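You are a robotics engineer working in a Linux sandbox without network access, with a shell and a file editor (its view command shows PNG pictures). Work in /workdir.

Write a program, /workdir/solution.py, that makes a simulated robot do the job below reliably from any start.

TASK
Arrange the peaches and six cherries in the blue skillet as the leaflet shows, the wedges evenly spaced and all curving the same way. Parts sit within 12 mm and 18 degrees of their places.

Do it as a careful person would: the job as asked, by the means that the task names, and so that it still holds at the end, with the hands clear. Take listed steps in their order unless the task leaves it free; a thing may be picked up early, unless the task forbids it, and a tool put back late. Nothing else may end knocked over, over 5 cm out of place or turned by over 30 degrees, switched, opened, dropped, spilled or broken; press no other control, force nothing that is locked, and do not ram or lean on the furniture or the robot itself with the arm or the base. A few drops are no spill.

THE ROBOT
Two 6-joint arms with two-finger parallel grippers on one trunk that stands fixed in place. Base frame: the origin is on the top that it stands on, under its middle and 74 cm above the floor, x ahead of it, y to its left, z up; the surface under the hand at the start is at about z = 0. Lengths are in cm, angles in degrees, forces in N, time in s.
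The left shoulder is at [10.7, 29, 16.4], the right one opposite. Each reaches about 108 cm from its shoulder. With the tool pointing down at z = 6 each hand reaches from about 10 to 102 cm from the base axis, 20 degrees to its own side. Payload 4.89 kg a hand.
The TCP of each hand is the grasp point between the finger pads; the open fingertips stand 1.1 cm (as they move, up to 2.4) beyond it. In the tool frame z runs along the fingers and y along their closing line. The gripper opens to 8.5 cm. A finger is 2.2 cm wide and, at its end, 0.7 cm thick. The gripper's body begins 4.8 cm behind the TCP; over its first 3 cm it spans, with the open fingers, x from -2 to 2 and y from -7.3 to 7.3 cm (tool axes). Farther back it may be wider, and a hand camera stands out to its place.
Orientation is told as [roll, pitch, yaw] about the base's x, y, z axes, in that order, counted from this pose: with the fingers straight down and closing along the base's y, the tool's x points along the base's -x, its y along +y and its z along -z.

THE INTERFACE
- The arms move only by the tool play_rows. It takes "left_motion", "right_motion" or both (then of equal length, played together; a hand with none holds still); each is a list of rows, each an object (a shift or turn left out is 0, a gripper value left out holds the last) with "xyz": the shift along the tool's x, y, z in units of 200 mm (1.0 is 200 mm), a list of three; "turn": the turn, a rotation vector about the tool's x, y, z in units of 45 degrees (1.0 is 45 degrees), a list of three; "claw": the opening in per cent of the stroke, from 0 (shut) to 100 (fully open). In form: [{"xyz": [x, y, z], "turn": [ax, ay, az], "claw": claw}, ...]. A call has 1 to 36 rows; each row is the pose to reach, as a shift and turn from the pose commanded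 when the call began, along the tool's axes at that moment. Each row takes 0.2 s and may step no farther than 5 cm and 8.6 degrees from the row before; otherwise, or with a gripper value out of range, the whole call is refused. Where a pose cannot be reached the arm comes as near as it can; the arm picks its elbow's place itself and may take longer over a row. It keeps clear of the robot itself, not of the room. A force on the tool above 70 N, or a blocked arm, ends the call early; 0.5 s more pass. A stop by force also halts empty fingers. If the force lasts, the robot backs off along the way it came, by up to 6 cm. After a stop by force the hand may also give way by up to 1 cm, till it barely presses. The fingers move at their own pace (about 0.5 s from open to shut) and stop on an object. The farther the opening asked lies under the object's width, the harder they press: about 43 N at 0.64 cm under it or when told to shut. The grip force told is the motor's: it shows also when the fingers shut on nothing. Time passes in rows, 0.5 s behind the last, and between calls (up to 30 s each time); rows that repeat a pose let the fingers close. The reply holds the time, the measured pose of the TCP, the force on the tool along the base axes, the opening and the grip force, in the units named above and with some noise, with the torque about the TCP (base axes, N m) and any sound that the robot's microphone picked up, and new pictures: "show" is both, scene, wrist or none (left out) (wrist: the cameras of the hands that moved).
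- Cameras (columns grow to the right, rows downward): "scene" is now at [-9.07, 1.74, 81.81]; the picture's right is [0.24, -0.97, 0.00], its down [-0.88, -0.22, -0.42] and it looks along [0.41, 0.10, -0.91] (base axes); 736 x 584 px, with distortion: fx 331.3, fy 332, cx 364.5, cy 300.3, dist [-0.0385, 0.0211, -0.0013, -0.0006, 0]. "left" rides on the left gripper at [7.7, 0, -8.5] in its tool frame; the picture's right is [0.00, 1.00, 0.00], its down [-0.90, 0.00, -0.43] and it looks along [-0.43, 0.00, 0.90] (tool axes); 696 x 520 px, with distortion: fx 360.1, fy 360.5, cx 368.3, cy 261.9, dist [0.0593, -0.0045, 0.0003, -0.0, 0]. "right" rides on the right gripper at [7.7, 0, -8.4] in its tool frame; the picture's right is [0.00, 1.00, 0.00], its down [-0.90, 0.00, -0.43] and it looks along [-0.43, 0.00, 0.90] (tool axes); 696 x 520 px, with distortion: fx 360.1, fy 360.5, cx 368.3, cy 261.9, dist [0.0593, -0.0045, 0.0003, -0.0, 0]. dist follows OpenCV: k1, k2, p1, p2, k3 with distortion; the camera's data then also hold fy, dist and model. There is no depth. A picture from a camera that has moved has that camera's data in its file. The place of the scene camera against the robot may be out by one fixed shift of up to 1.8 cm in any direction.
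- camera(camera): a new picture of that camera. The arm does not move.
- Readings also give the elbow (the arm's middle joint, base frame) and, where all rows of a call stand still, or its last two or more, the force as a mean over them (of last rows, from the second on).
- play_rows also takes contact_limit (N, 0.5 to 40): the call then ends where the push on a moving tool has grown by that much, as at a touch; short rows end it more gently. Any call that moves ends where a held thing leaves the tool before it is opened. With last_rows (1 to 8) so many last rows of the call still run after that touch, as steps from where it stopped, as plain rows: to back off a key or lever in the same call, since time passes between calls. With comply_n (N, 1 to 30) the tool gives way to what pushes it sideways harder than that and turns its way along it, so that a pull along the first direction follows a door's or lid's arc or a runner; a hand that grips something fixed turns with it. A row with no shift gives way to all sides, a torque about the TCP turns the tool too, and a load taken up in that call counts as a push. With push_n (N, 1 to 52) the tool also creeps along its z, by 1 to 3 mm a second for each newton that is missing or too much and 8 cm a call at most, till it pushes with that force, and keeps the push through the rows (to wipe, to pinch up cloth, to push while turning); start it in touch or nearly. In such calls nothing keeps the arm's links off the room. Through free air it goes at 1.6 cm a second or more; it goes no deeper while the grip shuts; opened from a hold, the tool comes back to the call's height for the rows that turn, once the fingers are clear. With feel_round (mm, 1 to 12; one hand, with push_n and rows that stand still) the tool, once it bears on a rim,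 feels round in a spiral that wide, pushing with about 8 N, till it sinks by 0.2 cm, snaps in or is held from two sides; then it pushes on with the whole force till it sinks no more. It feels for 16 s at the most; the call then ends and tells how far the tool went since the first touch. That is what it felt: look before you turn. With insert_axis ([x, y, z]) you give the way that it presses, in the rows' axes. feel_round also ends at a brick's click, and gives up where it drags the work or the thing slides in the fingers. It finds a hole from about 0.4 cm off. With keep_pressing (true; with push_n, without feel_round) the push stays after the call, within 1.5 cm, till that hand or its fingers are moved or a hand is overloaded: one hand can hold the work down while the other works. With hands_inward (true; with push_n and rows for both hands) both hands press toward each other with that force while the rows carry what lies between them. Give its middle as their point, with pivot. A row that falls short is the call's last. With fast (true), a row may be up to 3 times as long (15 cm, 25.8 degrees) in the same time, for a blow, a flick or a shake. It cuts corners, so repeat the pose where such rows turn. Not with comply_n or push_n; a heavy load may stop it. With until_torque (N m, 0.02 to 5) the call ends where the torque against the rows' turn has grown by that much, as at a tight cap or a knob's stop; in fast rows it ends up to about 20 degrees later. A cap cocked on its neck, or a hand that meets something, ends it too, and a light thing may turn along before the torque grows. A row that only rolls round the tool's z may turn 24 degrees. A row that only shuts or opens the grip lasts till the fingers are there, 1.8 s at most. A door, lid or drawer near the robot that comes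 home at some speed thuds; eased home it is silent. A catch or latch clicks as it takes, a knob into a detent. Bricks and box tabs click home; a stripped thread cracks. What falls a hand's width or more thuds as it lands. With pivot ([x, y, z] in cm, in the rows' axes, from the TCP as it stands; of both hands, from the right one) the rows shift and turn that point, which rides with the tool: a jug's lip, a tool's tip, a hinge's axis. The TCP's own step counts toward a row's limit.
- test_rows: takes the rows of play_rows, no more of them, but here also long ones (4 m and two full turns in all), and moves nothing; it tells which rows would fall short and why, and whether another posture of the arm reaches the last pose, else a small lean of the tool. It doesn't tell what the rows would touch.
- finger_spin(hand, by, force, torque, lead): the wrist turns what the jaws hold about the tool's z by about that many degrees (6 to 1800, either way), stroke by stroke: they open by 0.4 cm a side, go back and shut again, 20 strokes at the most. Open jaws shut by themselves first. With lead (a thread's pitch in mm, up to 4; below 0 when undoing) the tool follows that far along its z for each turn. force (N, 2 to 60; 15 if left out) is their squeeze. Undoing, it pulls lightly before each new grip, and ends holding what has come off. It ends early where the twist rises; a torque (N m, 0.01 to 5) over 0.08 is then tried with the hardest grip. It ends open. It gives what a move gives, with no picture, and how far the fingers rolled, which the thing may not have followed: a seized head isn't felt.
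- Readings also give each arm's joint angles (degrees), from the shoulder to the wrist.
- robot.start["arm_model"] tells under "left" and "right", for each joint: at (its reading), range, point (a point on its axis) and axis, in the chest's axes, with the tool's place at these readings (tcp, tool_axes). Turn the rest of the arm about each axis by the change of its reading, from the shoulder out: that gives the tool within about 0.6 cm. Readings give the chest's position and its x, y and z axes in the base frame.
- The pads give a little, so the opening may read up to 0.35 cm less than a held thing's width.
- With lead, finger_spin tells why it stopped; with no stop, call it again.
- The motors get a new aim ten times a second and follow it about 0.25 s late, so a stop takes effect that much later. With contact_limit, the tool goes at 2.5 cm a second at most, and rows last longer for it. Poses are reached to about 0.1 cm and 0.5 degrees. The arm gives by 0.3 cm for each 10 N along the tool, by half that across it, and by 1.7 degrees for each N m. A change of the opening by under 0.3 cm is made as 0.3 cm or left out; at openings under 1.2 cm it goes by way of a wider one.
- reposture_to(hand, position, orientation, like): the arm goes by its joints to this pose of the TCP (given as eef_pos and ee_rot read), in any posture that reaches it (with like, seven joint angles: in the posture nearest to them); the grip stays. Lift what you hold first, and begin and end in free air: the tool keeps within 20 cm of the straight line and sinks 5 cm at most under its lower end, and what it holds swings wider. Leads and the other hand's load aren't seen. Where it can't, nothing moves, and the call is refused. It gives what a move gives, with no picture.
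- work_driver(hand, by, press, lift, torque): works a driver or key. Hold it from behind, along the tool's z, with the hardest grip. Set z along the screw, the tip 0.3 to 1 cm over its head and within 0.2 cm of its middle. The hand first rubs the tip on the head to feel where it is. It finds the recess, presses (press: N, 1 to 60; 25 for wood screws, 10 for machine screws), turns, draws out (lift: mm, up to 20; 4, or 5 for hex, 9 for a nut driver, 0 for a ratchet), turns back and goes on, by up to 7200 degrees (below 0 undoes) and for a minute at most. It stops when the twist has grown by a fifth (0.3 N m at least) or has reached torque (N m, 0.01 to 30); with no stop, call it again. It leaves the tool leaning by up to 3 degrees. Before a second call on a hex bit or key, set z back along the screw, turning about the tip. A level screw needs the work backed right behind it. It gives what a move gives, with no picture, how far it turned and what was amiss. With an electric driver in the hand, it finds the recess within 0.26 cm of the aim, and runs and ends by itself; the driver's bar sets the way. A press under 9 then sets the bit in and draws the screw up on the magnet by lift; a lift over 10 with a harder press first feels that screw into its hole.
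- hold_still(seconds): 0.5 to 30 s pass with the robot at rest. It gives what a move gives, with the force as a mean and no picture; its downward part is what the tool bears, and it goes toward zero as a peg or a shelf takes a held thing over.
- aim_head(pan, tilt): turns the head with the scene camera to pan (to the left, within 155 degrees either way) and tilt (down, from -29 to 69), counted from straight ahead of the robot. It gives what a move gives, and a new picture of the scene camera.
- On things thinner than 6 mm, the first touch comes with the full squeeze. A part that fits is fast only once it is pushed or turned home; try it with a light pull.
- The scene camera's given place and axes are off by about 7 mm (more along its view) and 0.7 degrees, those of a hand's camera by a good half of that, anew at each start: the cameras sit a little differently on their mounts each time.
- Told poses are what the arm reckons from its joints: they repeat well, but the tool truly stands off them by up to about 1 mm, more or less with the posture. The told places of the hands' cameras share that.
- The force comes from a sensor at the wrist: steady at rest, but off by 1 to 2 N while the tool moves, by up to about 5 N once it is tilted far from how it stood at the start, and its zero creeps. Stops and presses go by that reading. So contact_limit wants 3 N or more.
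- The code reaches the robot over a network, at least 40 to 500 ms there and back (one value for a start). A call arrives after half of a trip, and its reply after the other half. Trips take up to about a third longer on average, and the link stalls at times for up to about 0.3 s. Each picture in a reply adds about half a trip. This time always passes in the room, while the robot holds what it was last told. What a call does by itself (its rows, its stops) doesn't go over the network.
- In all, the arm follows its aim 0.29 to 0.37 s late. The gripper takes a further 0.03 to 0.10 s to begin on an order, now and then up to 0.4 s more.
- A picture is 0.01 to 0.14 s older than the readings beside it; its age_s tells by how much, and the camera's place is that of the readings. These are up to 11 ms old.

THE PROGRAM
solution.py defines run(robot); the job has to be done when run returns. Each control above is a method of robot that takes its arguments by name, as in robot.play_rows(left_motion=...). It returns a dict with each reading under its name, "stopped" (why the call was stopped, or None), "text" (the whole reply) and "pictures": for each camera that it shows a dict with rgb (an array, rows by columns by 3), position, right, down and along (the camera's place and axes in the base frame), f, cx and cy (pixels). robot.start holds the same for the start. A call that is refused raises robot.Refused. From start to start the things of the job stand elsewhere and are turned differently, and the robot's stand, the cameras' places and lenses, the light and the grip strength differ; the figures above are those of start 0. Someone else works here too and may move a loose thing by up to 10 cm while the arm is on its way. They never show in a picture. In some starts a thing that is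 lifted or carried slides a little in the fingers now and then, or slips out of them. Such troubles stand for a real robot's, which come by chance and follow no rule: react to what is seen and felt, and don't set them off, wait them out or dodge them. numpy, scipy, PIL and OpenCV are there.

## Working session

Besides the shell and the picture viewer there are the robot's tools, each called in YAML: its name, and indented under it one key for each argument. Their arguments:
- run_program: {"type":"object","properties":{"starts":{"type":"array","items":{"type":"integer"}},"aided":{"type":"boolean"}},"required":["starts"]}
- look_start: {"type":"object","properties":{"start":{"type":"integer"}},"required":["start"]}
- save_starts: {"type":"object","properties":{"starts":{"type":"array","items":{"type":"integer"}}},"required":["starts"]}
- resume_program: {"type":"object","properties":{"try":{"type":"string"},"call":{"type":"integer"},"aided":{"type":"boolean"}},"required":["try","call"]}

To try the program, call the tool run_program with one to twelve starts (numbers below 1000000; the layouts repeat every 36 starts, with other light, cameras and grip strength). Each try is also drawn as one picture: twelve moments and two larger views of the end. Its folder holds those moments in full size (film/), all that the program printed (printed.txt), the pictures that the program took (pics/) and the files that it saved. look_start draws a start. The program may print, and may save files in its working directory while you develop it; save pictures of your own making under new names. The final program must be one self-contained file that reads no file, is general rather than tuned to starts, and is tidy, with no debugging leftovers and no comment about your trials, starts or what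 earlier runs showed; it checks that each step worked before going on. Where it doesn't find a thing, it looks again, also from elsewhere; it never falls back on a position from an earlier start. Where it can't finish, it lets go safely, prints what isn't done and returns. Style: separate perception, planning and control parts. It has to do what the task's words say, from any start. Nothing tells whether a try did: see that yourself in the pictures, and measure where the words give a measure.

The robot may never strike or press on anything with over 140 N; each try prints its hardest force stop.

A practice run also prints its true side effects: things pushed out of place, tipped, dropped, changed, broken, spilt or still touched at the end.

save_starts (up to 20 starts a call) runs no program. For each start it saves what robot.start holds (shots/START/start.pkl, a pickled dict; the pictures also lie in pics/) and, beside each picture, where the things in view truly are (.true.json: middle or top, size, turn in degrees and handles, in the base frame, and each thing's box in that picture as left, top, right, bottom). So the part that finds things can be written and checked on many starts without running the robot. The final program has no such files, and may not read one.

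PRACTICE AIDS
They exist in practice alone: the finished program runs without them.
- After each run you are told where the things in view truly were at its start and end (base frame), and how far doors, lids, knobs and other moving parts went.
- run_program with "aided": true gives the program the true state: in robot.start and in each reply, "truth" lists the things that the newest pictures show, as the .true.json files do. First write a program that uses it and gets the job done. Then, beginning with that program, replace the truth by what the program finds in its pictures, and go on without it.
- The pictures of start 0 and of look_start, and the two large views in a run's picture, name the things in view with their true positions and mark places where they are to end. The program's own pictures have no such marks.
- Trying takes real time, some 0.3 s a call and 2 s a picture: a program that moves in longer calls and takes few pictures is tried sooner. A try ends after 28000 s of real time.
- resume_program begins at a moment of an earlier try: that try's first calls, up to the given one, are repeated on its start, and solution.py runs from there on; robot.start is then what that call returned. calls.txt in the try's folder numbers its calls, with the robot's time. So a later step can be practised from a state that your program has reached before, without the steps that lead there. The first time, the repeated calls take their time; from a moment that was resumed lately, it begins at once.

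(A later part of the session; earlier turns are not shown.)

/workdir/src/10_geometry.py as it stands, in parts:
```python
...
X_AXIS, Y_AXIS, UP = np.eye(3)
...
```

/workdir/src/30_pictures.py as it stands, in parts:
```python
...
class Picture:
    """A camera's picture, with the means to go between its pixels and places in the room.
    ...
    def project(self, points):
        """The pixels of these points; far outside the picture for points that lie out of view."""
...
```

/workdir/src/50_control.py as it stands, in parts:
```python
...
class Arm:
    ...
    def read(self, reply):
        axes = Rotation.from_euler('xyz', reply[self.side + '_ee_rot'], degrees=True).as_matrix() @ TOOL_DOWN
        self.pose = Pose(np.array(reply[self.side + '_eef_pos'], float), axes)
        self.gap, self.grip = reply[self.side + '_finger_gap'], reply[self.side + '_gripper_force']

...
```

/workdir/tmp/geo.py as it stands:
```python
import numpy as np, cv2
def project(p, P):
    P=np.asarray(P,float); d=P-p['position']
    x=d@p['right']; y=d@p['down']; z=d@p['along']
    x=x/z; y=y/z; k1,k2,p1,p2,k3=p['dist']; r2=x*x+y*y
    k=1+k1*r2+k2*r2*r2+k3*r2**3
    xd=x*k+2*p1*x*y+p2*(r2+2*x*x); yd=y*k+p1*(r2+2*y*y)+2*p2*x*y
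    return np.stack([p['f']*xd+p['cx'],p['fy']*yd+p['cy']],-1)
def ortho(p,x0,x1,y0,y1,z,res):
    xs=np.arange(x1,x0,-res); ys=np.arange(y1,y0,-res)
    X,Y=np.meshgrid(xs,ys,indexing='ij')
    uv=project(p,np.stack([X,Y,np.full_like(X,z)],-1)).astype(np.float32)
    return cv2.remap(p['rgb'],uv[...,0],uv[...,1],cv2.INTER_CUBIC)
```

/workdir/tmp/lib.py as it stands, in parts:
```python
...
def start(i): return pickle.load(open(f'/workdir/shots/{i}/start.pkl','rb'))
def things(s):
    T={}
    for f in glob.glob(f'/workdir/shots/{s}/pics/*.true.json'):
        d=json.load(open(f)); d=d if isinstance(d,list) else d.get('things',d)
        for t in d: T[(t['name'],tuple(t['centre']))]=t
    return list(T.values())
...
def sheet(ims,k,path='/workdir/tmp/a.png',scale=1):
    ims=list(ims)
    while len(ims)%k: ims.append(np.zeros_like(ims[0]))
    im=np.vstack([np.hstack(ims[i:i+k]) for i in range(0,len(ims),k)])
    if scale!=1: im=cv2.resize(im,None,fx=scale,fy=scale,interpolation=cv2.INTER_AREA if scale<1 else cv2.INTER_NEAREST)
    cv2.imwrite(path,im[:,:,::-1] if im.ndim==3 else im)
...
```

```bash
cd /workdir && cat src/40_planning.py src/50_control.py
```

```text
# ======================================================================================
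# Planning
# ======================================================================================

TRAVEL_HEIGHT = 11.0
FINGER_HALF_WIDTH, FINGER_THICKNESS = 1.1, 0.7


# ---------------------------------------------------------------- the arms' reach

class Kinematics:
    """An arm's joints, from the robot's own model of it, in the posture that it starts in."""

    def __init__(self, model, chest):
        moving = [i for i, (low, high) in enumerate(model['range']) if high > low]
        self.zero = np.array(model['at'])[moving]
        self.limits = np.array(model['range'])[moving] + np.outer([5, 5, 6, 5, 5, 5], [1, -1])
        self.points = np.array(model['point'])[moving] + chest
        axes = np.array(model['axis'])[moving]
        self.axes = axes / np.linalg.norm(axes, axis=1)[:, None]
        self.tool = Pose(np.array(model['tcp']) + chest, np.array(model['tool_axes']).T)
        self.base = self.points[0] * [1, 1, 0]

    def forward(self, joints):
        """The tool's pose, and a point on and the direction of each joint's axis."""
        R, shift, points, axes = np.eye(3), np.zeros(3), [], []
        for point, axis, angle in zip(self.points, self.axes, joints - self.zero):
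            point, axis = R @ point + shift, R @ axis
            points.append(point)
            axes.append(axis)
            step = turn(axis, angle)
            R, shift = step @ R, step @ (shift - point) + point
        return Pose(R @ self.tool.p + shift, R @ self.tool.R), np.array(points), np.array(axes)

    def solve(self, pose):
        """The joint angles for a pose, whatever their limits; None if there are none."""
        joints = self.zero.copy()
        joints[0] += wrap(bearing(pose.p - self.base) - bearing(self.tool.p - self.base)) * self.axes[0, 2]
        for _ in range(30):
            now, points, axes = self.forward(joints)
            error = np.r_[pose.p - now.p, 30 * (now.back - pose.back)]
            if np.linalg.norm(error) < 0.05:
                roll = pose.R[:, 0] @ now.R[:, :2]
                joints[-1] = wrap(joints[-1] + bearing(roll) * np.sign(axes[-1] @ now.R[:, 2]))
                return joints
            jacobian = np.vstack([np.cross(axes, now.p - points).T, 30 * np.cross(axes, -now.back).T])[:, :-1]
            step = np.degrees(np.linalg.solve(jacobian.T @ jacobian + np.eye(5), jacobian.T @ error))
            joints[:-1] += step * min(1, 30 / np.abs(step).max())
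        return None

    def reaches(self, pose):
        joints = self.solve(pose)
        return joints is not None and bool(np.all((joints > self.limits[:, 0]) & (joints < self.limits[:, 1])))

    def between(self, a, b):
        """Poses on a straight line from a to b that spin the way round that the wrist allows."""
        from_joints, to_joints = self.solve(a), self.solve(b)
        spin = wrap(b.spin - a.spin)
        if from_joints is not None and to_joints is not None:
            change = (to_joints - from_joints) * np.sign(self.axes[:, 2])
            spin += 360 * round((change[0] + change[-1] - spin) / 360)
        count = max(1, math.ceil(abs(spin) / 40), math.ceil(apart(a.p, b.p) / 12))
        poses = []
        for share in np.arange(1, count + 1) / count:
            back = a.back + (b.back - a.back) * share
            axes = tipping(back / np.linalg.norm(back)) @ tool_axes(a.spin + spin * share)
            poses.append(Pose(a.p + (b.p - a.p) * share, axes))
        return poses

    def routes(self, a, b):
        """Ways from a to b that go up, across and down; the lowest first."""
        for height, swerve in ((TRAVEL_HEIGHT, 0), (TRAVEL_HEIGHT + 7, 0), (TRAVEL_HEIGHT + 15, 0), (30, 6)):
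            way = [hover(a, height)] + self.between(hover(a, height), hover(b, height))
            outward = [pose.shifted(swerve * heading(bearing(pose.p - self.base))) for pose in way[1:-1]]
            yield [way[0], *outward, way[-1], b]


def hover(pose, height=TRAVEL_HEIGHT):
    return pose.raised(max(0.0, height - pose.p[2]))


# ---------------------------------------------------------------- the hand's shape

def fingertip(gap):
    """How far the fingertips stand beyond the TCP at this opening; they swing on links."""
    link = 5.715
    return 2.4 - link + math.sqrt(link ** 2 - (gap / 2 - 0.5) ** 2)


def hand_boxes(gap):
    """The half of the hand at +y, as boxes (least x, y, z, most x, y, z) in the tool's axes."""
    pad, tip, side = gap / 2, fingertip(gap), FINGER_HALF_WIDTH
    return np.array([[-side, pad, tip - 0.8, side, pad + FINGER_THICKNESS, tip],
                     [-side, pad, tip - 4.4, side, pad + 1.3, tip - 0.8],
                     [-1.4, pad, tip - 7.0, 1.4, pad + 3.1, tip - 4.4],
                     [-2.0, -1, -10.0, 2.0, 6.2 + 0.13 * gap, -5.6],
                     [-4.5, -1, -30.0, 4.5, 4.5, -8.0],
                     [4.0, -1, -12.5, 10.2, 2.5, -7.0]])


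def clearance(pose, gap, points):
    """The least distance from the hand to these points; below zero where they lie inside it."""
    local = (points - pose.p) @ pose.R
    local[:, 1] = np.abs(local[:, 1])
    boxes = hand_boxes(gap)[:, None]
    beyond = np.maximum(boxes[..., :3] - local, local - boxes[..., 3:])
    distances = np.linalg.norm(np.maximum(beyond, 0), axis=-1) + np.minimum(beyond.max(axis=-1), 0)
    return distances.min(initial=10.0)


def fingertip_corners(R, gap):
    """The eight corners of the two fingertips, from the TCP."""
    return np.array([[x, side * (gap / 2 + y), fingertip(gap)] for x in (-FINGER_HALF_WIDTH, FINGER_HALF_WIDTH)
                     for side in (-1, 1) for y in (0, FINGER_THICKNESS)]) @ R.T


# ---------------------------------------------------------------- what is in the way

class Obstacles:
    """Points on all that a hand must keep off."""

    def __init__(self, world):
        centre, handle = world.skillet.centre, heading(world.skillet.handle)
        wall = [centre + around(120) * radius + UP * height for radius, height in
                ((CARAMEL_RADIUS, 1.3), (12.6, 2.9), (13.2, RIM_HEIGHT + 0.3),
                 (RIM_RADIUS + RIM_WIDTH, RIM_HEIGHT + 0.3), (RIM_RADIUS, 2.5))]
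        grip = [centre + np.outer(np.arange(RIM_RADIUS, HANDLE_REACH, 0.8), handle) + np.cross(UP, handle) * side
                + UP * height for side in (-1.6, 0, 1.6) for height in (2.5, HANDLE_TOP)]
        rims = [along_outline(tray + 0.5 * np.sign(tray.mean(axis=0) - tray), 0.6) + UP * (TRAY_RIM_HEIGHT - 0.1)
                for tray in world.trays]
        self.dishes = np.vstack(wall + grip + rims)
        self.pieces = {piece: piece.surface.reshape(-1, 3) for piece in world.pieces}
        self.leaflet = self.leaflet_bound(world.dishes_outline())

    @staticmethod
    def leaflet_bound(outline):
        """The nearest that the leaflet can be, which leans back somewhere behind the dishes."""
        edge = along_outline(outline, 2.0)
        far_side = np.array([point for point in edge if inside_by(outline, point + X_AXIS) < -0.8])
        return np.vstack([far_side + X_AXIS * (0.5 + 0.38 * height) + UP * height for height in range(2, 27, 3)])

    def near(self, point, moved):
        """The points near a place, but for those of the piece that is being moved."""
        points = np.vstack([self.dishes] + [surface for piece, surface in self.pieces.items() if piece is not moved])
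        return points[np.hypot(*(points - point)[:, :2].T) < 14]

    def cost(self, pose, gap, moved):
        """How tight it is for the hand here; infinite if it does not fit."""
        room = clearance(pose, gap, self.near(pose.p, moved))
        if room < -0.35:
            return math.inf
        return 3 * max(0.0, 0.7 - room) + max(0.0, 0.5 - clearance(pose, gap, self.leaflet))


# ---------------------------------------------------------------- grasps

@dataclass(frozen=True)
class Hold:
    """How the jaws stand to a piece. Their spin and the bearing of their tilt count from its yaw."""
    spin: float
    tilt: float
    toward: float
    cost: float = 0.0


WEDGE_HOLDS = [Hold(0, 26, 90), Hold(180, 26, 90, cost=0.3)]
ROUND_HOLDS = [Hold(0, tilt, 0, cost=tilt / 15) for tilt in (0, 10, 20, 30, 38)]


def grasp_pose(piece, hold, gap):
    """The pose in which the jaws, at this opening, stand round a piece.

    A wedge would squirt out of upright jaws, so they lean toward its back, with the lower
    fingertip on the floor. Round fruit is taken at its widest.
    """
    R = tool_axes(piece.yaw + hold.spin, hold.tilt, piece.yaw + hold.toward)
    if piece.kind is WEDGE:
        middle = piece.at + 0.3 * heading(piece.yaw + 90) - R[:, 2] * fingertip(gap)
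        return Pose(np.append(middle[:2], piece.at[2] - fingertip_corners(R, gap)[:, 2].min()), R)
    height, depth = (2.2, 1.0) if piece.kind is HALF else (0.9, 0.45)
    tilt = math.radians(hold.tilt)
    depth = min(depth, (height - 0.15 - FINGER_HALF_WIDTH * math.sin(tilt)) / math.cos(tilt))
    return Pose(piece.at + UP * height - R[:, 2] * (fingertip(piece.kind.held_gap) - depth), R)


@dataclass(eq=False)
class Stance:
    """A way to stand the jaws round a piece or its place, turned as `piece` is."""
    piece: Piece
    hold: Hold
    pose: Pose
    cost: float


class Planner:
    """Chooses grasps for one arm. `can_go` asks the robot whether the arm gets to a pose."""

    def __init__(self, world, kinematics, can_go):
        self.kinematics, self.can_go = kinematics, can_go
        self.obstacles = Obstacles(world)
        self.checked = {}

    def stances(self, piece, hold, gap, moved, yaw_slack=(0,)):
        """The stances with this hold that fit, the best first. Round fruit may be taken from any side."""
        outward = bearing(piece.at - self.kinematics.base)
        if piece.kind is WEDGE:
            options = [(piece.yaw + slack, abs(slack) / 3) for slack in yaw_slack]
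        else:
            options = [(outward + spin, abs(spin) / 300) for spin in range(-180, 180, 15)]
        found = []
        for yaw, extra in options:
            turned = replace(piece, yaw=yaw)
            pose = grasp_pose(turned, hold, gap)
            found.append(Stance(turned, hold, pose, extra + self.obstacles.cost(pose, gap, moved)))
        return sorted((stance for stance in found if stance.cost < math.inf), key=lambda stance: stance.cost)

    def first_in_reach(self, stances):
        return next((stance for stance in stances
                     if self.kinematics.reaches(stance.pose) and self.can_go(stance.pose)), None)

    def pick_stance(self, piece, hold):
        if (piece, hold) not in self.checked:
            self.checked[piece, hold] = self.first_in_reach(self.stances(piece, hold, piece.kind.open_gap, piece))
        return self.checked[piece, hold]

    def place_stance(self, place, hold, moved):
        return self.first_in_reach(self.stances(place, hold, place.kind.release_gap, moved, (0, -3, 3, -6, 6)))

    def order(self, places, unfilled, loose):
        """The unfilled places, each with the pieces to try for it, in the order to serve them.

        A piece that lies on a place goes there. Next come the places that allow only one hold,
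        while there is still a choice of pieces. Pieces far from the arm's base go first.
        """
        loose = sorted(loose, key=lambda piece: -apart(piece.at, self.kinematics.base))
        ranked = []
        for index in unfilled:
            place = places[index]
            lying_there = [piece for piece in loose if apart(piece.at, place.at) < 2.5]
            costs = [stance.cost if self.kinematics.reaches(stance.pose) else 10 for hold in WEDGE_HOLDS
                     for stance in self.stances(place, hold, WEDGE.release_gap, None)] if place.kind is WEDGE else []
            ranked.append((not lying_there, -round(max(costs, default=0) / 3), index, lying_there or loose))
        return [(index, pieces) for *_, index, pieces in sorted(ranked, key=lambda entry: entry[:3])]

    def transfer(self, pieces, place):
        """The piece to bring to a place and the stance to take it in; None if none can be brought."""
        for piece in pieces:
            best, least = None, math.inf
            for hold in WEDGE_HOLDS if piece.kind is WEDGE else ROUND_HOLDS:
                pick = hold.cost < least and self.pick_stance(piece, hold)
                put = pick and self.place_stance(place, hold, piece)
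                if put and hold.cost + pick.cost + put.cost < least:
                    best, least = (piece, pick), hold.cost + pick.cost + put.cost
            if best:
                return best
        return None

    def view(self, point, height, spin):
        """An upright pose over a point, spun as near as can be to the spin asked; or None."""
        for lift in (0, 5, 10):
            for change in sorted(range(-180, 180, 20), key=abs):
                pose = Pose(np.append(point[:2], height + lift), tool_axes(spin + change))
                clear = clearance(pose, OPEN, self.obstacles.leaflet) > 0
                if clear and self.kinematics.reaches(pose) and self.can_go(pose):
                    return pose
        return None

    # A wedge whose back faces the arm's base is out of reach for the leaning jaws. A fingertip
    # that pushes on its back, off the middle, turns it by about half of the arc that it sweeps.

    def needed_turn(self, wedge):
        """The least turn that brings a wedge into reach, or None."""
        for angle in sorted(set(range(-120, 121, 10)) - {0}, key=abs):
            shift = turn(UP, wedge.yaw + angle / 2) @ [0.04 * angle, -0.035 * abs(angle), 0]
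            turned = Piece(WEDGE, wedge.at + shift, wedge.yaw + angle)
            if self.kinematics.reaches(grasp_pose(turned, WEDGE_HOLDS[0], WEDGE.open_gap)):
                return angle
        return None

    def push(self, wedge, angle):
        """The poses of a push that turns a wedge toward this angle, or None."""
        sense, sweep = -np.sign(angle), np.clip(abs(angle) / 0.47, 25, 45)
        contact, hub = np.array([2.07 * sense, 0.67, 0]), np.array([-1.25 * sense, 0.3, 0])
        path = [contact + [0.25 * sense, 0.6, 0]]
        path += [hub + turn(UP, -sense * swept) @ (contact - hub) for swept in np.linspace(0, sweep, 4)]
        path = wedge.at + np.array(path) @ turn(UP, wedge.yaw).T + UP * 0.15
        options = []
        for tilt, skew, flip in product((20, 28, 35), (0, -20, 20), (90, -90)):
            lean = wedge.yaw + 90 - sense * (90 - skew)
            R = tool_axes(lean + flip, tilt, lean)
            corners = fingertip_corners(R, PUSH_GAP)
            lower = corners[np.argsort(corners[:, 2])[:4]]
            corner = lower[np.argmax(lower @ -heading(lean + sense * 45))]
            poses = [Pose(point - [*corner[:2], lower[:, 2].min()], R) for point in path]
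            cost = max(self.obstacles.cost(pose, PUSH_GAP, wedge) for pose in (poses[0], poses[-1]))
            options.append((cost + tilt / 10 + abs(skew) / 40 + (skew > 0), poses))
        for cost, poses in sorted(options, key=lambda option: option[0]):
            ends = (poses[0], poses[-1])
            if cost < math.inf and all(map(self.kinematics.reaches, ends)) and all(map(self.can_go, ends)):
                return poses
        return None


OPEN, PUSH_GAP = 8.5, 6.0


# ======================================================================================
# Control
# ======================================================================================

class Trouble(Exception):
    """A step did not go as planned, so that the worktop has to be looked over again."""


def spaced(start, way, step):
    """The way cut into steps that are short enough for one row each."""
    steps = []
    for goal in way:
        swing = Rotation.from_matrix(start.R.T @ goal.R).as_rotvec(degrees=True)
        count = max(1, math.ceil(np.linalg.norm(goal.p - start.p) / step), math.ceil(np.linalg.norm(swing) / 8))
        steps += [Pose(start.p + (goal.p - start.p) * share,
                       start.R @ Rotation.from_rotvec(swing * share, degrees=True).as_matrix())
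                  for share in np.arange(1, count + 1) / count]
        start = goal
    return steps


def mismatch(a, b):
    """How far two poses differ, five degrees counting as a centimetre."""
    return np.linalg.norm(a.p - b.p) + math.degrees(Rotation.from_matrix(a.R.T @ b.R).magnitude()) / 5


class Arm:
    """One arm with its gripper and its camera."""

    MOST_ROWS = 36

    def __init__(self, robot, side):
        self.robot, self.side = robot, side
        self.kinematics = Kinematics(robot.start['arm_model'][side], np.array(robot.start['chest position']))
        self.rest = Pose(self.kinematics.base + [31, 6 if side == 'left' else -6, 33], tool_axes(0))
        self.misfit, self.white = None, None
        self.load, self.taken_from = None, None
        self.read(robot.start)
        self.aim = self.pose

    def read(self, reply):
        axes = Rotation.from_euler('xyz', reply[self.side + '_ee_rot'], degrees=True).as_matrix() @ TOOL_DOWN
        self.pose = Pose(np.array(reply[self.side + '_eef_pos'], float), axes)
        self.gap, self.grip = reply[self.side + '_finger_gap'], reply[self.side + '_gripper_force']

    def look(self):
        data = self.robot.camera(camera=self.side)['pictures'][self.side]
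        picture = Picture(data, self.misfit, self.white)
        self.white = picture.white
        return picture

    # ------------------------------------------------------------ moving

    def rows(self, poses, gap=None):
        """The poses as rows. Their turns run on past half a turn, as the way through them does."""
        to_tool, rows, before = self.aim.R.T, [], np.zeros(3)
        for pose in poses:
            swing = Rotation.from_matrix(to_tool @ pose.R).as_rotvec(degrees=True)
            if np.linalg.norm(swing - before) > 180:
                swing *= 1 - 360 / np.linalg.norm(swing)
            before = swing
            rows.append({'xyz': (to_tool @ (pose.p - self.aim.p) / 20).tolist(), 'turn': (swing / 45).tolist()})
            if gap is not None:
                rows[-1]['claw'] = 100 * gap / OPEN
        return {self.side + '_motion': rows}

    def play(self, poses, gap=None, **options):
        """One call of the robot. Returns why it stopped early, or None."""
        reply = self.robot.play_rows(**self.rows(poses, gap), **options)
        self.read(reply)
        arrived = not reply['stopped'] and mismatch(self.pose, poses[-1]) < 0.6
        self.aim = poses[-1] if arrived else self.pose
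        return reply['stopped']

    def move(self, way, gap=None, step=4.5, contact=None):
        """Go through these poses. Returns False if the contact force was met before the end."""
        steps = spaced(self.aim, way, step)
        options = {} if contact is None else {'contact_limit': contact}
        for _ in range(12):
            batch = steps[:self.MOST_ROWS]
            stopped = self.play(batch, gap, **options)
            if self.load and not self.holds(self.load):
                lost, self.load = self.load, None
                raise Trouble(f'the {lost.name} slipped out of the jaws')
            if not stopped:
                done = len(batch)
            elif 'left the tool' in stopped:
                done = int(np.argmin([mismatch(self.aim, pose) for pose in batch]))
            elif contact and 'as much as was asked' in stopped:
                return False
            else:
                raise Trouble(stopped)
            if done == len(steps):
                return True
            steps = spaced(self.aim, steps[done:], step + 0.01)
        raise Trouble(f'the {self.side} arm keeps being stopped')

    def short_rows(self, way):
        """The numbers of the poses on a way that the robot says it would not reach."""
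        listed = re.search(r'fall short: row ([\d, ]+)', self.robot.test_rows(**self.rows(way))['text'])
        return [int(number) for number in re.findall(r'\d+', listed.group(1))] if listed else []

    def can_go(self, pose):
        *_, roomiest = self.kinematics.routes(self.aim, pose)
        return not {len(roomiest) - 1, len(roomiest)} & set(self.short_rows(roomiest))

    def travel(self, pose, gap=None):
        """Go to a pose by the lowest way that is clear, or else by the roomiest."""
        ways = list(self.kinematics.routes(self.aim, pose))
        self.move(next((way for way in ways[:-1] if not self.short_rows(way)), ways[-1]), gap)
        if mismatch(self.pose, pose) > 0.6:
            raise Trouble(f'the {self.side} arm fell short')

    def rise(self):
        self.move([hover(self.aim)])

    def descend(self, pose):
        """Come down on a pose, feeling for anything in the way. Returns how far above it the hand stops."""
        self.move([hover(pose, self.aim.p[2])])
        if self.move([pose.raised(2.6)], contact=4):
            self.move([pose], step=0.25, contact=3)
        return self.aim.p[2] - pose.p[2]

    # ------------------------------------------------------------ handling fruit

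    def jaws(self, gap):
        self.play([self.aim], gap)

    def holds(self, kind):
        return self.grip > 1.0 and self.gap > kind.asked_gap + 0.03

    def take(self, stance):
        """Take a piece, starting above it with open jaws."""
        kind = stance.piece.kind
        if self.descend(stance.pose.raised(0.4 if kind is WEDGE else 0)) > 0.25:
            raise Trouble(f'a finger met something at the {kind.name}')
        if kind is WEDGE:
            self.move([stance.pose.raised(-0.7)], step=0.1, contact=3)
            lift = self.aim.p[2] - stance.pose.p[2] + 0.15
            for gap in (kind.open_gap, 2.3, kind.near_gap, kind.held_gap):
                self.move([grasp_pose(stance.piece, stance.hold, gap).raised(lift)], max(gap, kind.near_gap))
        else:
            self.jaws(kind.near_gap)
        self.jaws(kind.asked_gap)
        if not self.holds(kind):
            raise Trouble(f'the jaws did not get the {kind.name}')
        self.load, self.taken_from = kind, stance
        self.move([self.aim.raised(0.6), self.aim.raised(2.5)], step=1.0)
        self.rise()

    def put(self, stance):
        """Set the held piece down, starting above its place. Returns False if something is in the way."""
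        kind = self.load
        pose = grasp_pose(stance.piece, stance.hold, kind.held_gap).raised(0.2 if kind is WEDGE else 0.05)
        clear = self.descend(pose) < 0.9
        if clear:
            self.let_go(kind)
        self.rise()
        return clear

    def let_go(self, kind):
        self.load = None
        self.jaws(kind.release_gap)
        self.move([self.aim.raised(0.4), self.aim.raised(2.5)], step=1.0)

    def push(self, poses):
        """Push along these poses with a fingertip, starting above the first."""
        if self.descend(poses[0]) < 0.3:
            self.move(poses[1:], step=0.4, contact=4)
            self.move([self.aim.shifted(0.6 * (poses[0].p - poses[1].p))])
        self.rise()
```

```bash
cd /workdir && cat src/60_job.py dev/harness.py dev/aided.py tmp/lib.py tmp/ed.py tmp/p1.py tmp/p2.py
```

```text
# ======================================================================================
# The job
# ======================================================================================

AIMED, ALLOWED = (0.6, 9.0), (1.0, 15.0)


def fits(piece, place, tolerance):
    distance, angle = tolerance
    turned = abs(wrap(piece.yaw - place.yaw)) if place.kind is WEDGE else 0
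    return piece.kind is place.kind and apart(piece.at, place.at) <= distance and turned <= angle


class Job:
    def __init__(self, robot):
        self.robot = robot
        self.left, self.right = Arm(robot, 'left'), Arm(robot, 'right')
        self.busy = [self.left, self.right]
        self.world = None
        self.tries = Counter()
        self.troubles = 0

    # ------------------------------------------------------------ taking turns

    def clear_hands(self, but=None):
        for arm in [arm for arm in self.busy if arm is not but]:
            arm.move([hover(arm.aim, arm.rest.p[2])])
            arm.travel(arm.rest)
            self.busy.remove(arm)

    def use(self, arm):
        """A planner for this arm, with the other one out of its way."""
        self.clear_hands(but=arm)
        self.busy = [arm]
        return Planner(self.world, arm.kinematics, arm.can_go)

    def arm_at(self, point):
        return self.left if point[1] > self.world.skillet.centre[1] else self.right

    # ------------------------------------------------------------ looking

    def view(self, arm, point, height, spin=None):
        pose = self.use(arm).view(point, height, arm.aim.spin if spin is None else spin)
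        if pose is None:
            raise Trouble(f'the {arm.side} hand finds no place to look from')
        arm.travel(pose, None if arm.load else OPEN)
        return arm.look()

    def note_pieces(self, picture):
        seen = find_pieces(picture, self.world)
        known = [self.world.nearest(piece.kind, piece.at, 1.5) for piece in seen]
        self.world.pieces = [piece for piece in self.world.pieces if piece not in known] + seen
        return seen

    def find_dishes(self):
        self.clear_hands()
        for pan, tilt in ((0, 65), (20, 60), (-20, 60), (0, 50)):
            picture = Picture(self.robot.aim_head(pan=pan, tilt=tilt)['pictures']['scene'])
            centre = spot_skillet(picture)
            handle = None if centre is None else find_handle(picture, centre)
            if handle is not None:
                return World(Skillet(centre, handle), find_trays(picture))
        raise Trouble('the skillet is not to be seen')

    def measure_skillet(self, arm):
        skillet = self.world.skillet
        picture = self.view(arm, skillet.centre, 26, skillet.handle + 90)
        rough = spot_skillet(picture)
        centre = None if rough is None else fit_rim(picture, rough, 2.0)
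        if centre is None:
            raise Trouble('the skillet is not where it was')
        if arm.misfit is None:
            views = [picture] + [self.view(arm, centre, 16, arm.aim.spin + 120) for _ in range(2)]
            arm.misfit, centre = calibrate(views, centre)
            picture = Picture(picture.data, arm.misfit, arm.white)
        handle = find_handle(picture, centre)
        self.world.skillet = Skillet(centre, skillet.handle if handle is None else handle)
        self.world.pieces = [piece for piece in self.world.pieces
                             if min(apart(piece.at, centre), apart(piece.at, skillet.centre)) > RIM_RADIUS]
        self.note_pieces(picture)

    def measure_tray(self, arm, index):
        for _ in range(3):
            tray = self.world.trays[index]
            middle = tray.mean(axis=0)
            short_side = min(tray[1] - tray[0], tray[2] - tray[1], key=np.linalg.norm)
            picture = self.view(arm, middle, 27, bearing(short_side * np.sign(short_side[0])))
            seen = min(find_trays(picture), key=lambda other: apart(other.mean(axis=0), middle), default=tray)
            self.world.trays[index] = seen
            if apart(seen.mean(axis=0), middle) < 3.5:
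                break
        self.note_pieces(picture)

    def survey(self):
        self.world = self.find_dishes()
        for arm in (self.left, self.right):
            self.measure_skillet(arm)
            for index, tray in enumerate(self.world.trays):
                if self.arm_at(tray.mean(axis=0)) is arm:
                    self.measure_tray(arm, index)

    # ------------------------------------------------------------ moving fruit

    def sort_out(self, step):
        """The indices of a step's places that are not yet filled, and its pieces that lie in none."""
        places = self.world.skillet.pattern()[step]
        loose = [piece for piece in self.world.pieces if piece.kind is places[0].kind]
        unfilled = []
        for index, place in enumerate(places):
            tolerance = AIMED if self.tries[step, index] < 3 else ALLOWED
            settled = next((piece for piece in loose if fits(piece, place, tolerance)), None)
            if settled:
                loose.remove(settled)
            else:
                unfilled.append(index)
        return unfilled, loose

    def look_again(self, arm, piece):
        """The piece as the hand over it sees it now."""
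        self.world.pieces.remove(piece)
        seen = [other for other in self.note_pieces(arm.look()) if other.kind is piece.kind]
        now = min(seen, key=lambda other: apart(other.at, piece.at), default=None)
        if now is None or apart(now.at, piece.at) > 2.5:
            raise Trouble(f'the {piece.kind.name} is not where it was')
        return now

    def fetch(self, arm, piece, stance):
        """Take a piece up. Returns False if a closer look calls for a new plan."""
        arm.travel(hover(stance.pose), piece.kind.open_gap)
        now = self.look_again(arm, piece)
        if not fits(now, piece, (1.0, 10.0)):
            return False
        turned = now if piece.kind is WEDGE else replace(now, yaw=stance.piece.yaw)
        arm.take(replace(stance, piece=turned, pose=grasp_pose(turned, stance.hold, piece.kind.open_gap)))
        self.world.pieces.remove(now)
        return True

    def deliver(self, arm, hold, step, index):
        for _ in range(3):
            place = self.world.skillet.pattern()[step][index]
            stance = self.use(arm).place_stance(place, hold, None)
            if stance is None:
                raise Trouble(f'there is no room for the {place.kind.name}')
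            arm.travel(hover(stance.pose))
            centre = fit_rim(arm.look(), self.world.skillet.centre, 0.8)
            if centre is not None and apart(centre, self.world.skillet.centre) < 0.4 and arm.put(stance):
                self.tries[step, index] += 1
                self.world.pieces.append(stance.piece)
                self.note_pieces(arm.look())
                return
            self.measure_skillet(arm)
        raise Trouble(f'the {place.kind.name} could not be set down')

    def turn_a_wedge(self, arm, wedges):
        planner = self.use(arm)
        angles = [(planner.needed_turn(wedge), wedge) for wedge in wedges]
        for angle, wedge in sorted([pair for pair in angles if pair[0]], key=lambda pair: abs(pair[0])):
            poses = planner.push(wedge, angle)
            if poses:
                arm.travel(hover(poses[0]), PUSH_GAP)
                wedge = self.look_again(arm, wedge)
                poses = self.use(arm).push(wedge, angle)
                if poses and mismatch(hover(poses[0]), arm.aim) < 3:
                    arm.push(poses)
                    self.look_again(arm, wedge)
                return True
        return False

    def advance(self, step, unfilled, loose):
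        """Do one thing toward filling a step's places."""
        places = self.world.skillet.pattern()[step]
        for arm in (self.left, self.right) if loose[0].kind is WEDGE else (self.right, self.left):
            planner = self.use(arm)
            for index, pieces in planner.order(places, unfilled, loose):
                transfer = planner.transfer(pieces, places[index])
                if transfer:
                    piece, stance = transfer
                    if self.fetch(arm, piece, stance):
                        self.deliver(arm, stance.hold, step, index)
                    return
            if loose[0].kind is WEDGE and self.turn_a_wedge(arm, loose):
                return
        raise Trouble(f'no {loose[0].kind.name} can be taken')

    def recover(self):
        """Free the working hand after a trouble, and have the worktop looked over again."""
        for arm in self.busy:
            if arm.load:
                arm.travel(hover(arm.taken_from.pose))
                arm.put(arm.taken_from)
            arm.jaws(max(arm.gap, min(arm.gap + 1.2, OPEN)))
            arm.rise()
        self.survey()

    def fill(self, step):
        """Fill the places of one step. Returns whether any fruit had to be moved."""
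        moved, troubled, inspected = False, False, False
        for _ in range(40):
            try:
                if troubled:
                    self.recover()
                    troubled = False
                unfilled, loose = self.sort_out(step)
                if unfilled and loose:
                    moved, inspected = True, False
                    self.advance(step, unfilled, loose)
                elif moved and not inspected:
                    self.measure_skillet(self.busy[0])
                    inspected = True
                else:
                    break
            except Trouble as trouble:
                print(f'{trouble}; looking again')
                troubled = True
                self.troubles += 1
                if self.troubles > 6: raise
        return moved

    def arrange(self):
        self.survey()
        for _ in range(3):
            if not any([self.fill(step) for step in range(3)]):
                break


def run(robot):
    job = Job(robot)
    try:
        job.arrange()
    finally:
        job.clear_hands()


# ---- dev harness
import pickle, time as _time, traceback
np.set_printoptions(precision=2, suppress=True, linewidth=200)
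DEV = {'truth': [], 'n': 0, 'time': 0, 'log': [], 'depth': 0}
_TR = open('trace.txt', 'w')
def trace(*a):
    print('%4d %6.1f' % (DEV['n'], DEV['time']), ' ' * DEV['depth'], *a, file=_TR, flush=True)
class Spy:
    def __init__(self, robot):
        self.r = robot; self.start = robot.start; self.Refused = robot.Refused
    def __getattr__(self, name):
        def call(**kw):
            DEV['n'] += 1
            r = getattr(self.r, name)(**kw)
            DEV['time'] = r.get('time', DEV['time'])
            if r.get('pictures'):
                DEV['truth'] = r.get('truth', [])
                job = DEV.get('job')
                DEV['log'].append(dict(n=DEV['n'], cam=list(r['pictures']), truth=r.get('truth'), arms=job and {a.side: dict(misfit=a.misfit, white=a.white, p=a.pose.p, R=a.pose.R, gap=a.gap, load=a.load and a.load.name) for a in (job.left, job.right)},
                    world=job and job.world and dict(centre=job.world.skillet.centre, handle=job.world.skillet.handle, trays=list(job.world.trays), pieces=[(p.kind.name, p.at, p.yaw) for p in job.world.pieces])))
            if name == 'play_rows':
                s = 'left' if 'left_motion' in kw else 'right'
                trace('.', s[0], len(kw[s + '_motion']), np.array(r[s + '_eef_pos']), 'gap %.2f grip %.1f F' % (r[s + '_finger_gap'], r[s + '_gripper_force']), np.array(r[s + '_wrist_force']), (r['stopped'] or '')[:90], r.get('sound', ''))
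            elif name == 'test_rows' and 'fall short' in r['text']:
                trace('?', r['text'][:130])
            return r
        return call
def _short(x):
    if isinstance(x, Piece): return '%s%s/%.0f' % (x.kind.name[-5:], x.at, wrap(x.yaw))
    if isinstance(x, Stance): return '[%s s%d t%d c%.1f]' % (_short(x.piece), x.hold.spin, x.hold.tilt, x.cost)
    if isinstance(x, Arm): return x.side
    if isinstance(x, Pose): return 'P%s' % x.p
    if isinstance(x, (list, tuple)): return '<%d>' % len(x) if len(x) > 3 else '(' + ' '.join(map(_short, x)) + ')'
    if isinstance(x, (Picture, World)): return ''
    if isinstance(x, Kind): return x.name
    if isinstance(x, float): return '%.2f' % x
    return str(x)[:70]
def _wrap(cls, name):
    f = getattr(cls, name, None)
    if f is None: return
    def g(self, *a, **k):
        trace(name, *map(_short, a)); DEV['depth'] += 1
        try:
            r = f(self, *a, **k)
            if r is not None and not isinstance(r, Picture): trace('->', _short(r))
            return r
        except Trouble as e:
            trace('TROUBLE', e); raise
        finally: DEV['depth'] -= 1
    setattr(cls, name, g)
for _n in [n for n, v in vars(Job).items() if callable(v) and n not in ('__init__', 'use', 'arm_at', 'sort_out', 'clear_hands', 'places')]: _wrap(Job, _n)
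for _n in ('take', 'put', 'push', 'slide', 'descend'): _wrap(Arm, _n)
_init = Job.__init__
def _init2(self, robot): DEV['job'] = self; _init(self, robot)
Job.__init__ = _init2
KINDS = {'peach wedge': WEDGE, 'peach half': HALF, 'candied cherry': CHERRY}
def true_pieces(picture, world):
    out = []
    for t in DEV['truth']:
        if t['name'] in KINDS:
            c = np.array(t['centre'], float); u, v = picture.project(c); job = DEV['job']
            if 0 < u < 696 and 0 < v < 520 and c[2] < 5:
                out.append(Piece(KINDS[t['name']], np.append(c[:2], world.floor_at(c)), t['yaw']))
    return out
_run = run
def run(robot):
    t0 = _time.time()
    try: _run(Spy(robot))
    except Trouble as e: print('TROUBLE', e)
    finally:
        job = DEV['job']
        pickle.dump(DEV['log'], open('log.pkl', 'wb'))
        if job.world: print('skillet', job.world.skillet.centre[:2], '%.1f' % job.world.skillet.handle, 'real %.0f' % (_time.time() - t0))
find_pieces = true_pieces
import glob,pickle,json,sys,time
exec(''.join(open(f).read() for f in sorted(glob.glob('/workdir/src/*.py'))))
np.set_printoptions(precision=2,suppress=True,linewidth=200)
def start(i): return pickle.load(open(f'/workdir/shots/{i}/start.pkl','rb'))
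def things(s):
    T={}
    for f in glob.glob(f'/workdir/shots/{s}/pics/*.true.json'):
        d=json.load(open(f)); d=d if isinstance(d,list) else d.get('things',d)
        for t in d: T[(t['name'],tuple(t['centre']))]=t
    return list(T.values())
def load(png):
    d={k:(np.array(v) if isinstance(v,list) else v) for k,v in json.load(open(png[:-4]+'.json')).items()}
    d['rgb']=cv2.imread(png)[:,:,::-1].copy(); return d
def sheet(ims,k,path='/workdir/tmp/a.png',scale=1):
    ims=list(ims)
    while len(ims)%k: ims.append(np.zeros_like(ims[0]))
    im=np.vstack([np.hstack(ims[i:i+k]) for i in range(0,len(ims),k)])
    if scale!=1: im=cv2.resize(im,None,fx=scale,fy=scale,interpolation=cv2.INTER_AREA if scale<1 else cv2.INTER_NEAREST)
    cv2.imwrite(path,im[:,:,::-1] if im.ndim==3 else im)
def runlog(run):
    D=glob.glob(f'/workdir/runs/{run}*')[0]; L=pickle.load(open(D+'/log.pkl','rb'))
    F=sorted([f for f in glob.glob(D+'/pics/*.png') if not f.split('/')[-1].startswith('000_')],key=lambda f:int(f.split('/')[-1].split('_')[0]))
    assert len(F)==len(L),(len(F),len(L))
    for l,f in zip(L,F): l['png']=f
    return L
def show(run,ns,k=3,scale=0.75):
    L=runlog(run); ims=[]
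    for n in ns:
        l=min([l for l in L if l['cam']!=['scene']],key=lambda l:abs(l['n']-n)); im=cv2.imread(l['png'])[:,:,::-1].copy()
        cv2.putText(im,str(l['n']),(5,25),0,0.8,(255,255,0),2); ims.append(im)
    sheet(ims,k,scale=scale)
KINDS = {'peach wedge': WEDGE, 'peach half': HALF, 'candied cherry': CHERRY, 'cherry': CHERRY}
def cases(run):
    L=runlog(run); last=L[-1]['arms']
    for l in L:
        side=l['cam'][0]
        if side=='scene' or not l['world'] or l['arms'][side]['misfit'] is None: continue
        a=l['arms'][side]; w=l['world']
        world=World(Skillet(w['centre'],w['handle']),w['trays'],[Piece(KINDS[n],at,yaw) for n,at,yaw,*_ in w['pieces']])
        pic=Picture(load(l['png']),a['misfit'],a['white']); pic.hand=(Pose(a['p'],a['R']),a['gap']); T=[]
        for t in l['truth'] or []:
            if t['name'] in KINDS:
                k=KINDS[t['name']]; c=np.array(t['centre'],float); rest={WEDGE:0.6,HALF:1.2,CHERRY:0.8}[k]
                p=Piece(k,c-UP*rest,t['yaw']); p.t=t; T.append(p)
        yield l,pic,world,T
def sil(pic,piece):
    m=np.zeros(pic.rgb.shape[:2],np.uint8); px=pic.project(piece.surface)
    for a,b in zip(px,px[1:]): cv2.fillConvexPoly(m,cv2.convexHull(np.int32(np.vstack([a,b])*16)),1,cv2.LINE_8,4)
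    return m
def sub(path,a,b):
    path='/workdir/src/'+path if not path.startswith('/') else path
    s=open(path).read(); assert s.count(a)==1,(path,a,s.count(a)); open(path,'w').write(s.replace(a,b))
def between(path,a,b,new):
    path='/workdir/src/'+path if not path.startswith('/') else path
    s=open(path).read(); i=s.index(a); j=s.index(b,i) if b else len(s); open(path,'w').write(s[:i]+new+s[j:])
exec(open('/workdir/tmp/lib.py').read())
import multiprocessing as mp
def prep(l,pic):
    pose,gap=pic.hand; tips=pose.p+fingertip_corners(pose.R,gap+0.6)
    if l['arms'][l['cam'][0]]['load']: tips=np.vstack([tips+pose.R[:,0]*s+pose.R[:,2]*1.0 for s in (-3,3)])
    pic.in_the_way=tips
def one(run):
    out=[]
    for l,pic,world,T in cases(run):
        prep(l,pic); t0=time.time()
        F=find_pieces([pic],world,lambda p:world.on_a_dish(p,1.0)); dt=time.time()-t0
        for f in F:
            c=[t for t in T if t.kind is f.kind and apart(t.at,f.at)<1.5]
            if c:
                t=min(c,key=lambda t:apart(t.at,f.at)); d=turn(UP,t.yaw).T@(f.at-t.at)
                out.append((run,l['n'],f.kind.name,'ok' if f.kind is not WEDGE or abs(t.t['tilt']-25)<6 else 'odd',d[0],d[1],wrap(f.yaw-t.yaw) if f.kind is WEDGE else 0,f.shown,f.agree,dt,f.at))
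            else: out.append((run,l['n'],f.kind.name,'false' if len(l['truth'])<16 else 'unlisted',0,0,0,f.shown,f.agree,dt,f.at))
        for t in T:
            if not any(f.kind is t.kind and apart(t.at,f.at)<1.5 for f in F) and pic.looks_down_on(t.at):
                inside=apart(t.at,world.skillet.centre)<13.5; v=Evidence(pic,peach_votes(pic),open_view(pic,world.skillet,inside))
                if v.share_shown(t)>0.7: out.append((run,l['n'],t.kind.name,'missed',0,0,0,v.share_shown(t),0,dt,t.at))
    return out
if __name__=='__main__':
    runs=sys.argv[1:]
    with mp.Pool(2) as P: R=sum(P.map(one,runs),[])
    pickle.dump(R,open('/workdir/tmp/R.pkl','wb'))
    print('time',np.percentile([r[9] for r in R],[50,100]))
    for k in ('peach wedge','peach half','cherry'):
        for lo,hi in ((0.97,2),(0.85,0.97),(0.6,0.85)):
            A=np.array([r[4:9] for r in R if r[2]==k and r[3]=='ok' and lo<=r[7]<hi])
            if len(A): print(k,lo,len(A),'mean',A[:,:3].mean(0),'p95',np.percentile(np.abs(A[:,:3]),95,axis=0),'max',np.abs(A[:,:3]).max(0),'agree',np.percentile(A[:,4],[0,1,5,50]))
    bad=[r for r in R if r[7]>0.9 and (r[3] in('false','missed') and not (r[0]=='032_start13' and r[1]>199 and r[2]=='peach wedge') or r[3]=='ok' and (np.hypot(r[4],r[5])>0.45 or abs(r[6])>8 or r[8]<0.5))]
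    print(len(bad))
    for r in bad[:30]: print(r[0][-7:],r[1],r[2],r[3],np.array(r[4:9]),r[10])
exec(open('/workdir/tmp/p1.py').read().split('def one')[0])
ims=[]
for arg in sys.argv[1:]:
    run,ns=arg.split(':'); C=list(cases(run))
    for n in map(int,ns.split(',')):
        l,pic,world,T=min(C,key=lambda c:abs(c[0]['n']-n)); prep(l,pic)
        F=find_pieces([pic],world,lambda p:world.on_a_dish(p,1.0)); im=pic.rgb.copy()
        for p in F: cv2.drawContours(im,cv2.findContours(sil(pic,p),cv2.RETR_EXTERNAL,cv2.CHAIN_APPROX_NONE)[0],-1,(0,255,255),1)
        sh=open_view(pic,world.skillet,True)|open_view(pic,world.skillet,False)
        v=np.dstack([cherry_votes(pic),peach_votes(pic),np.where(sh,-1,0)])*127+128
        cv2.putText(im,str(l['n']),(5,25),0,0.8,(255,255,0),2)
        ims+=[im[:380],np.uint8(v)[:380]]
sheet(ims,4,scale=0.7)
```

View /workdir/start0/pics/000_scene.png

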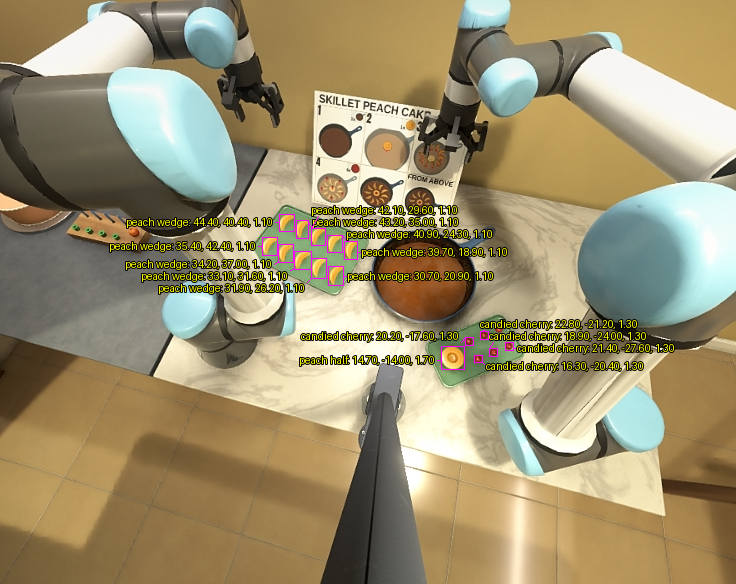

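```bash
cd /workdir && cat tmp/leaf.py; python3 - <<'E'
exec(open('/workdir/tmp/lib.py').read())
for s in (0,5):
    print({(t['name']) for t in things(s)})
    print([t for t in things(s) if 'leaf' in t['name'] or 'skillet' in t['name']])
E
ls runs/032_start13 runs/032_start13/pics | head -30; cat runs/032_start13/printed.txt
```

```text
import sys; sys.path.insert(0,'/workdir/tmp')
from geo import *
import pickle
from scipy.optimize import minimize
L={t:r['pictures'][s] for t,s,r in pickle.load(open('runs/004_start0/log.pkl','rb'))}
def view(p,x0,yaw,lean,res,u0=-8,u1=8,v0=0,v1=14,y0=1.0):
    a=np.radians(yaw); l=np.radians(lean)
    n=np.array([np.cos(a),np.sin(a),0]); eu=np.array([np.sin(a),-np.cos(a),0]); ev=n*np.sin(l)+np.array([0,0,np.cos(l)])
    U,V=np.meshgrid(np.arange(u0,u1,res),np.arange(v1,v0,-res))
    P=np.array([x0,y0,0])+U[...,None]*eu+V[...,None]*ev
    uv=project(p,P).astype(np.float32)
    return cv2.remap(p['rgb'],uv[...,0],uv[...,1],cv2.INTER_CUBIC)
def cost(x):
    ims=[view(L[k],*x,0.08,-5,6,1,12)[...,0].astype(np.float32) for k in ('leaf1','leaf2','leaf3','skillet_hi')]
    ims=[cv2.GaussianBlur(i,(0,0),SG) for i in ims]
    ims=[(i-i.mean())/i.std() for i in ims]
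    return sum(((i-ims[1])**2).mean() for i in ims)
if __name__=='__main__':
    x=[56,0,30]
    for SG in (8,3,1):
        r=minimize(cost,x,method='Nelder-Mead',options=dict(initial_simplex=np.array(x)+np.vstack([np.zeros(3),np.diag([1,3,3])])))
        x=r.x; print(x,r.fun)
    im=view(L['leaf3'],*x,0.0125,-6,8,1,11.5)
    cv2.imwrite('tmp/a.png',im[:,:,::-1])
{'candied cherry', 'peach wedge', 'peach half'}
[]
{'candied cherry', 'peach wedge', 'peach half'}
[]
runs/032_start13:
calls.txt
film
film.png
log.pkl
pics
printed.txt
solution.py
trace.txt

runs/032_start13/pics:
000_left.json
000_left.png
000_right.json
000_right.png
000_scene.json
000_scene.png
008_scene.json
008_scene.png
012_left.json
012_left.png
017_left.json
017_left.png
021_left.json
021_left.png
026_left.json
026_left.png
034_right.json
034_right.png
038_right.json
the peach wedge slipped out of the jaws; looking again
the peach wedge slipped out of the jaws; looking again
a finger met something at the peach wedge; looking again
a finger met something at the peach wedge; looking again
the peach wedge slipped out of the jaws; looking again
the peach wedge slipped out of the jaws; looking again
the right arm fell short; looking again
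TROUBLE the right arm fell short
skillet [34.83 -3.05] -42.0 real 1170
```

```bash
cd /workdir && python3 - <<'E'
exec(open('/workdir/tmp/lib.py').read())
ims=[]
for s in range(0,36):
    st=start(s); best=None
    p=Picture(st['pictures']['scene'],white=np.ones(3))
    a=np.radians(0); l=np.radians(22)
    n=np.array([1,0,0.]); eu=np.array([0,-1,0.]); ev=n*np.sin(l)+UP*np.cos(l)
    U,V=np.meshgrid(np.arange(-30,30,0.2),np.arange(34,-4,-0.2))
    P=np.array([54,0,0])+U[...,None]*eu+V[...,None]*ev
    im=cv2.remap(p.rgb,np.float32(p.project(P)),None,cv2.INTER_CUBIC); cv2.putText(im,str(s),(3,18),0,0.6,(255,0,0),2); ims.append(im)
sheet(ims,6)
E
```

```text
(no output)
```

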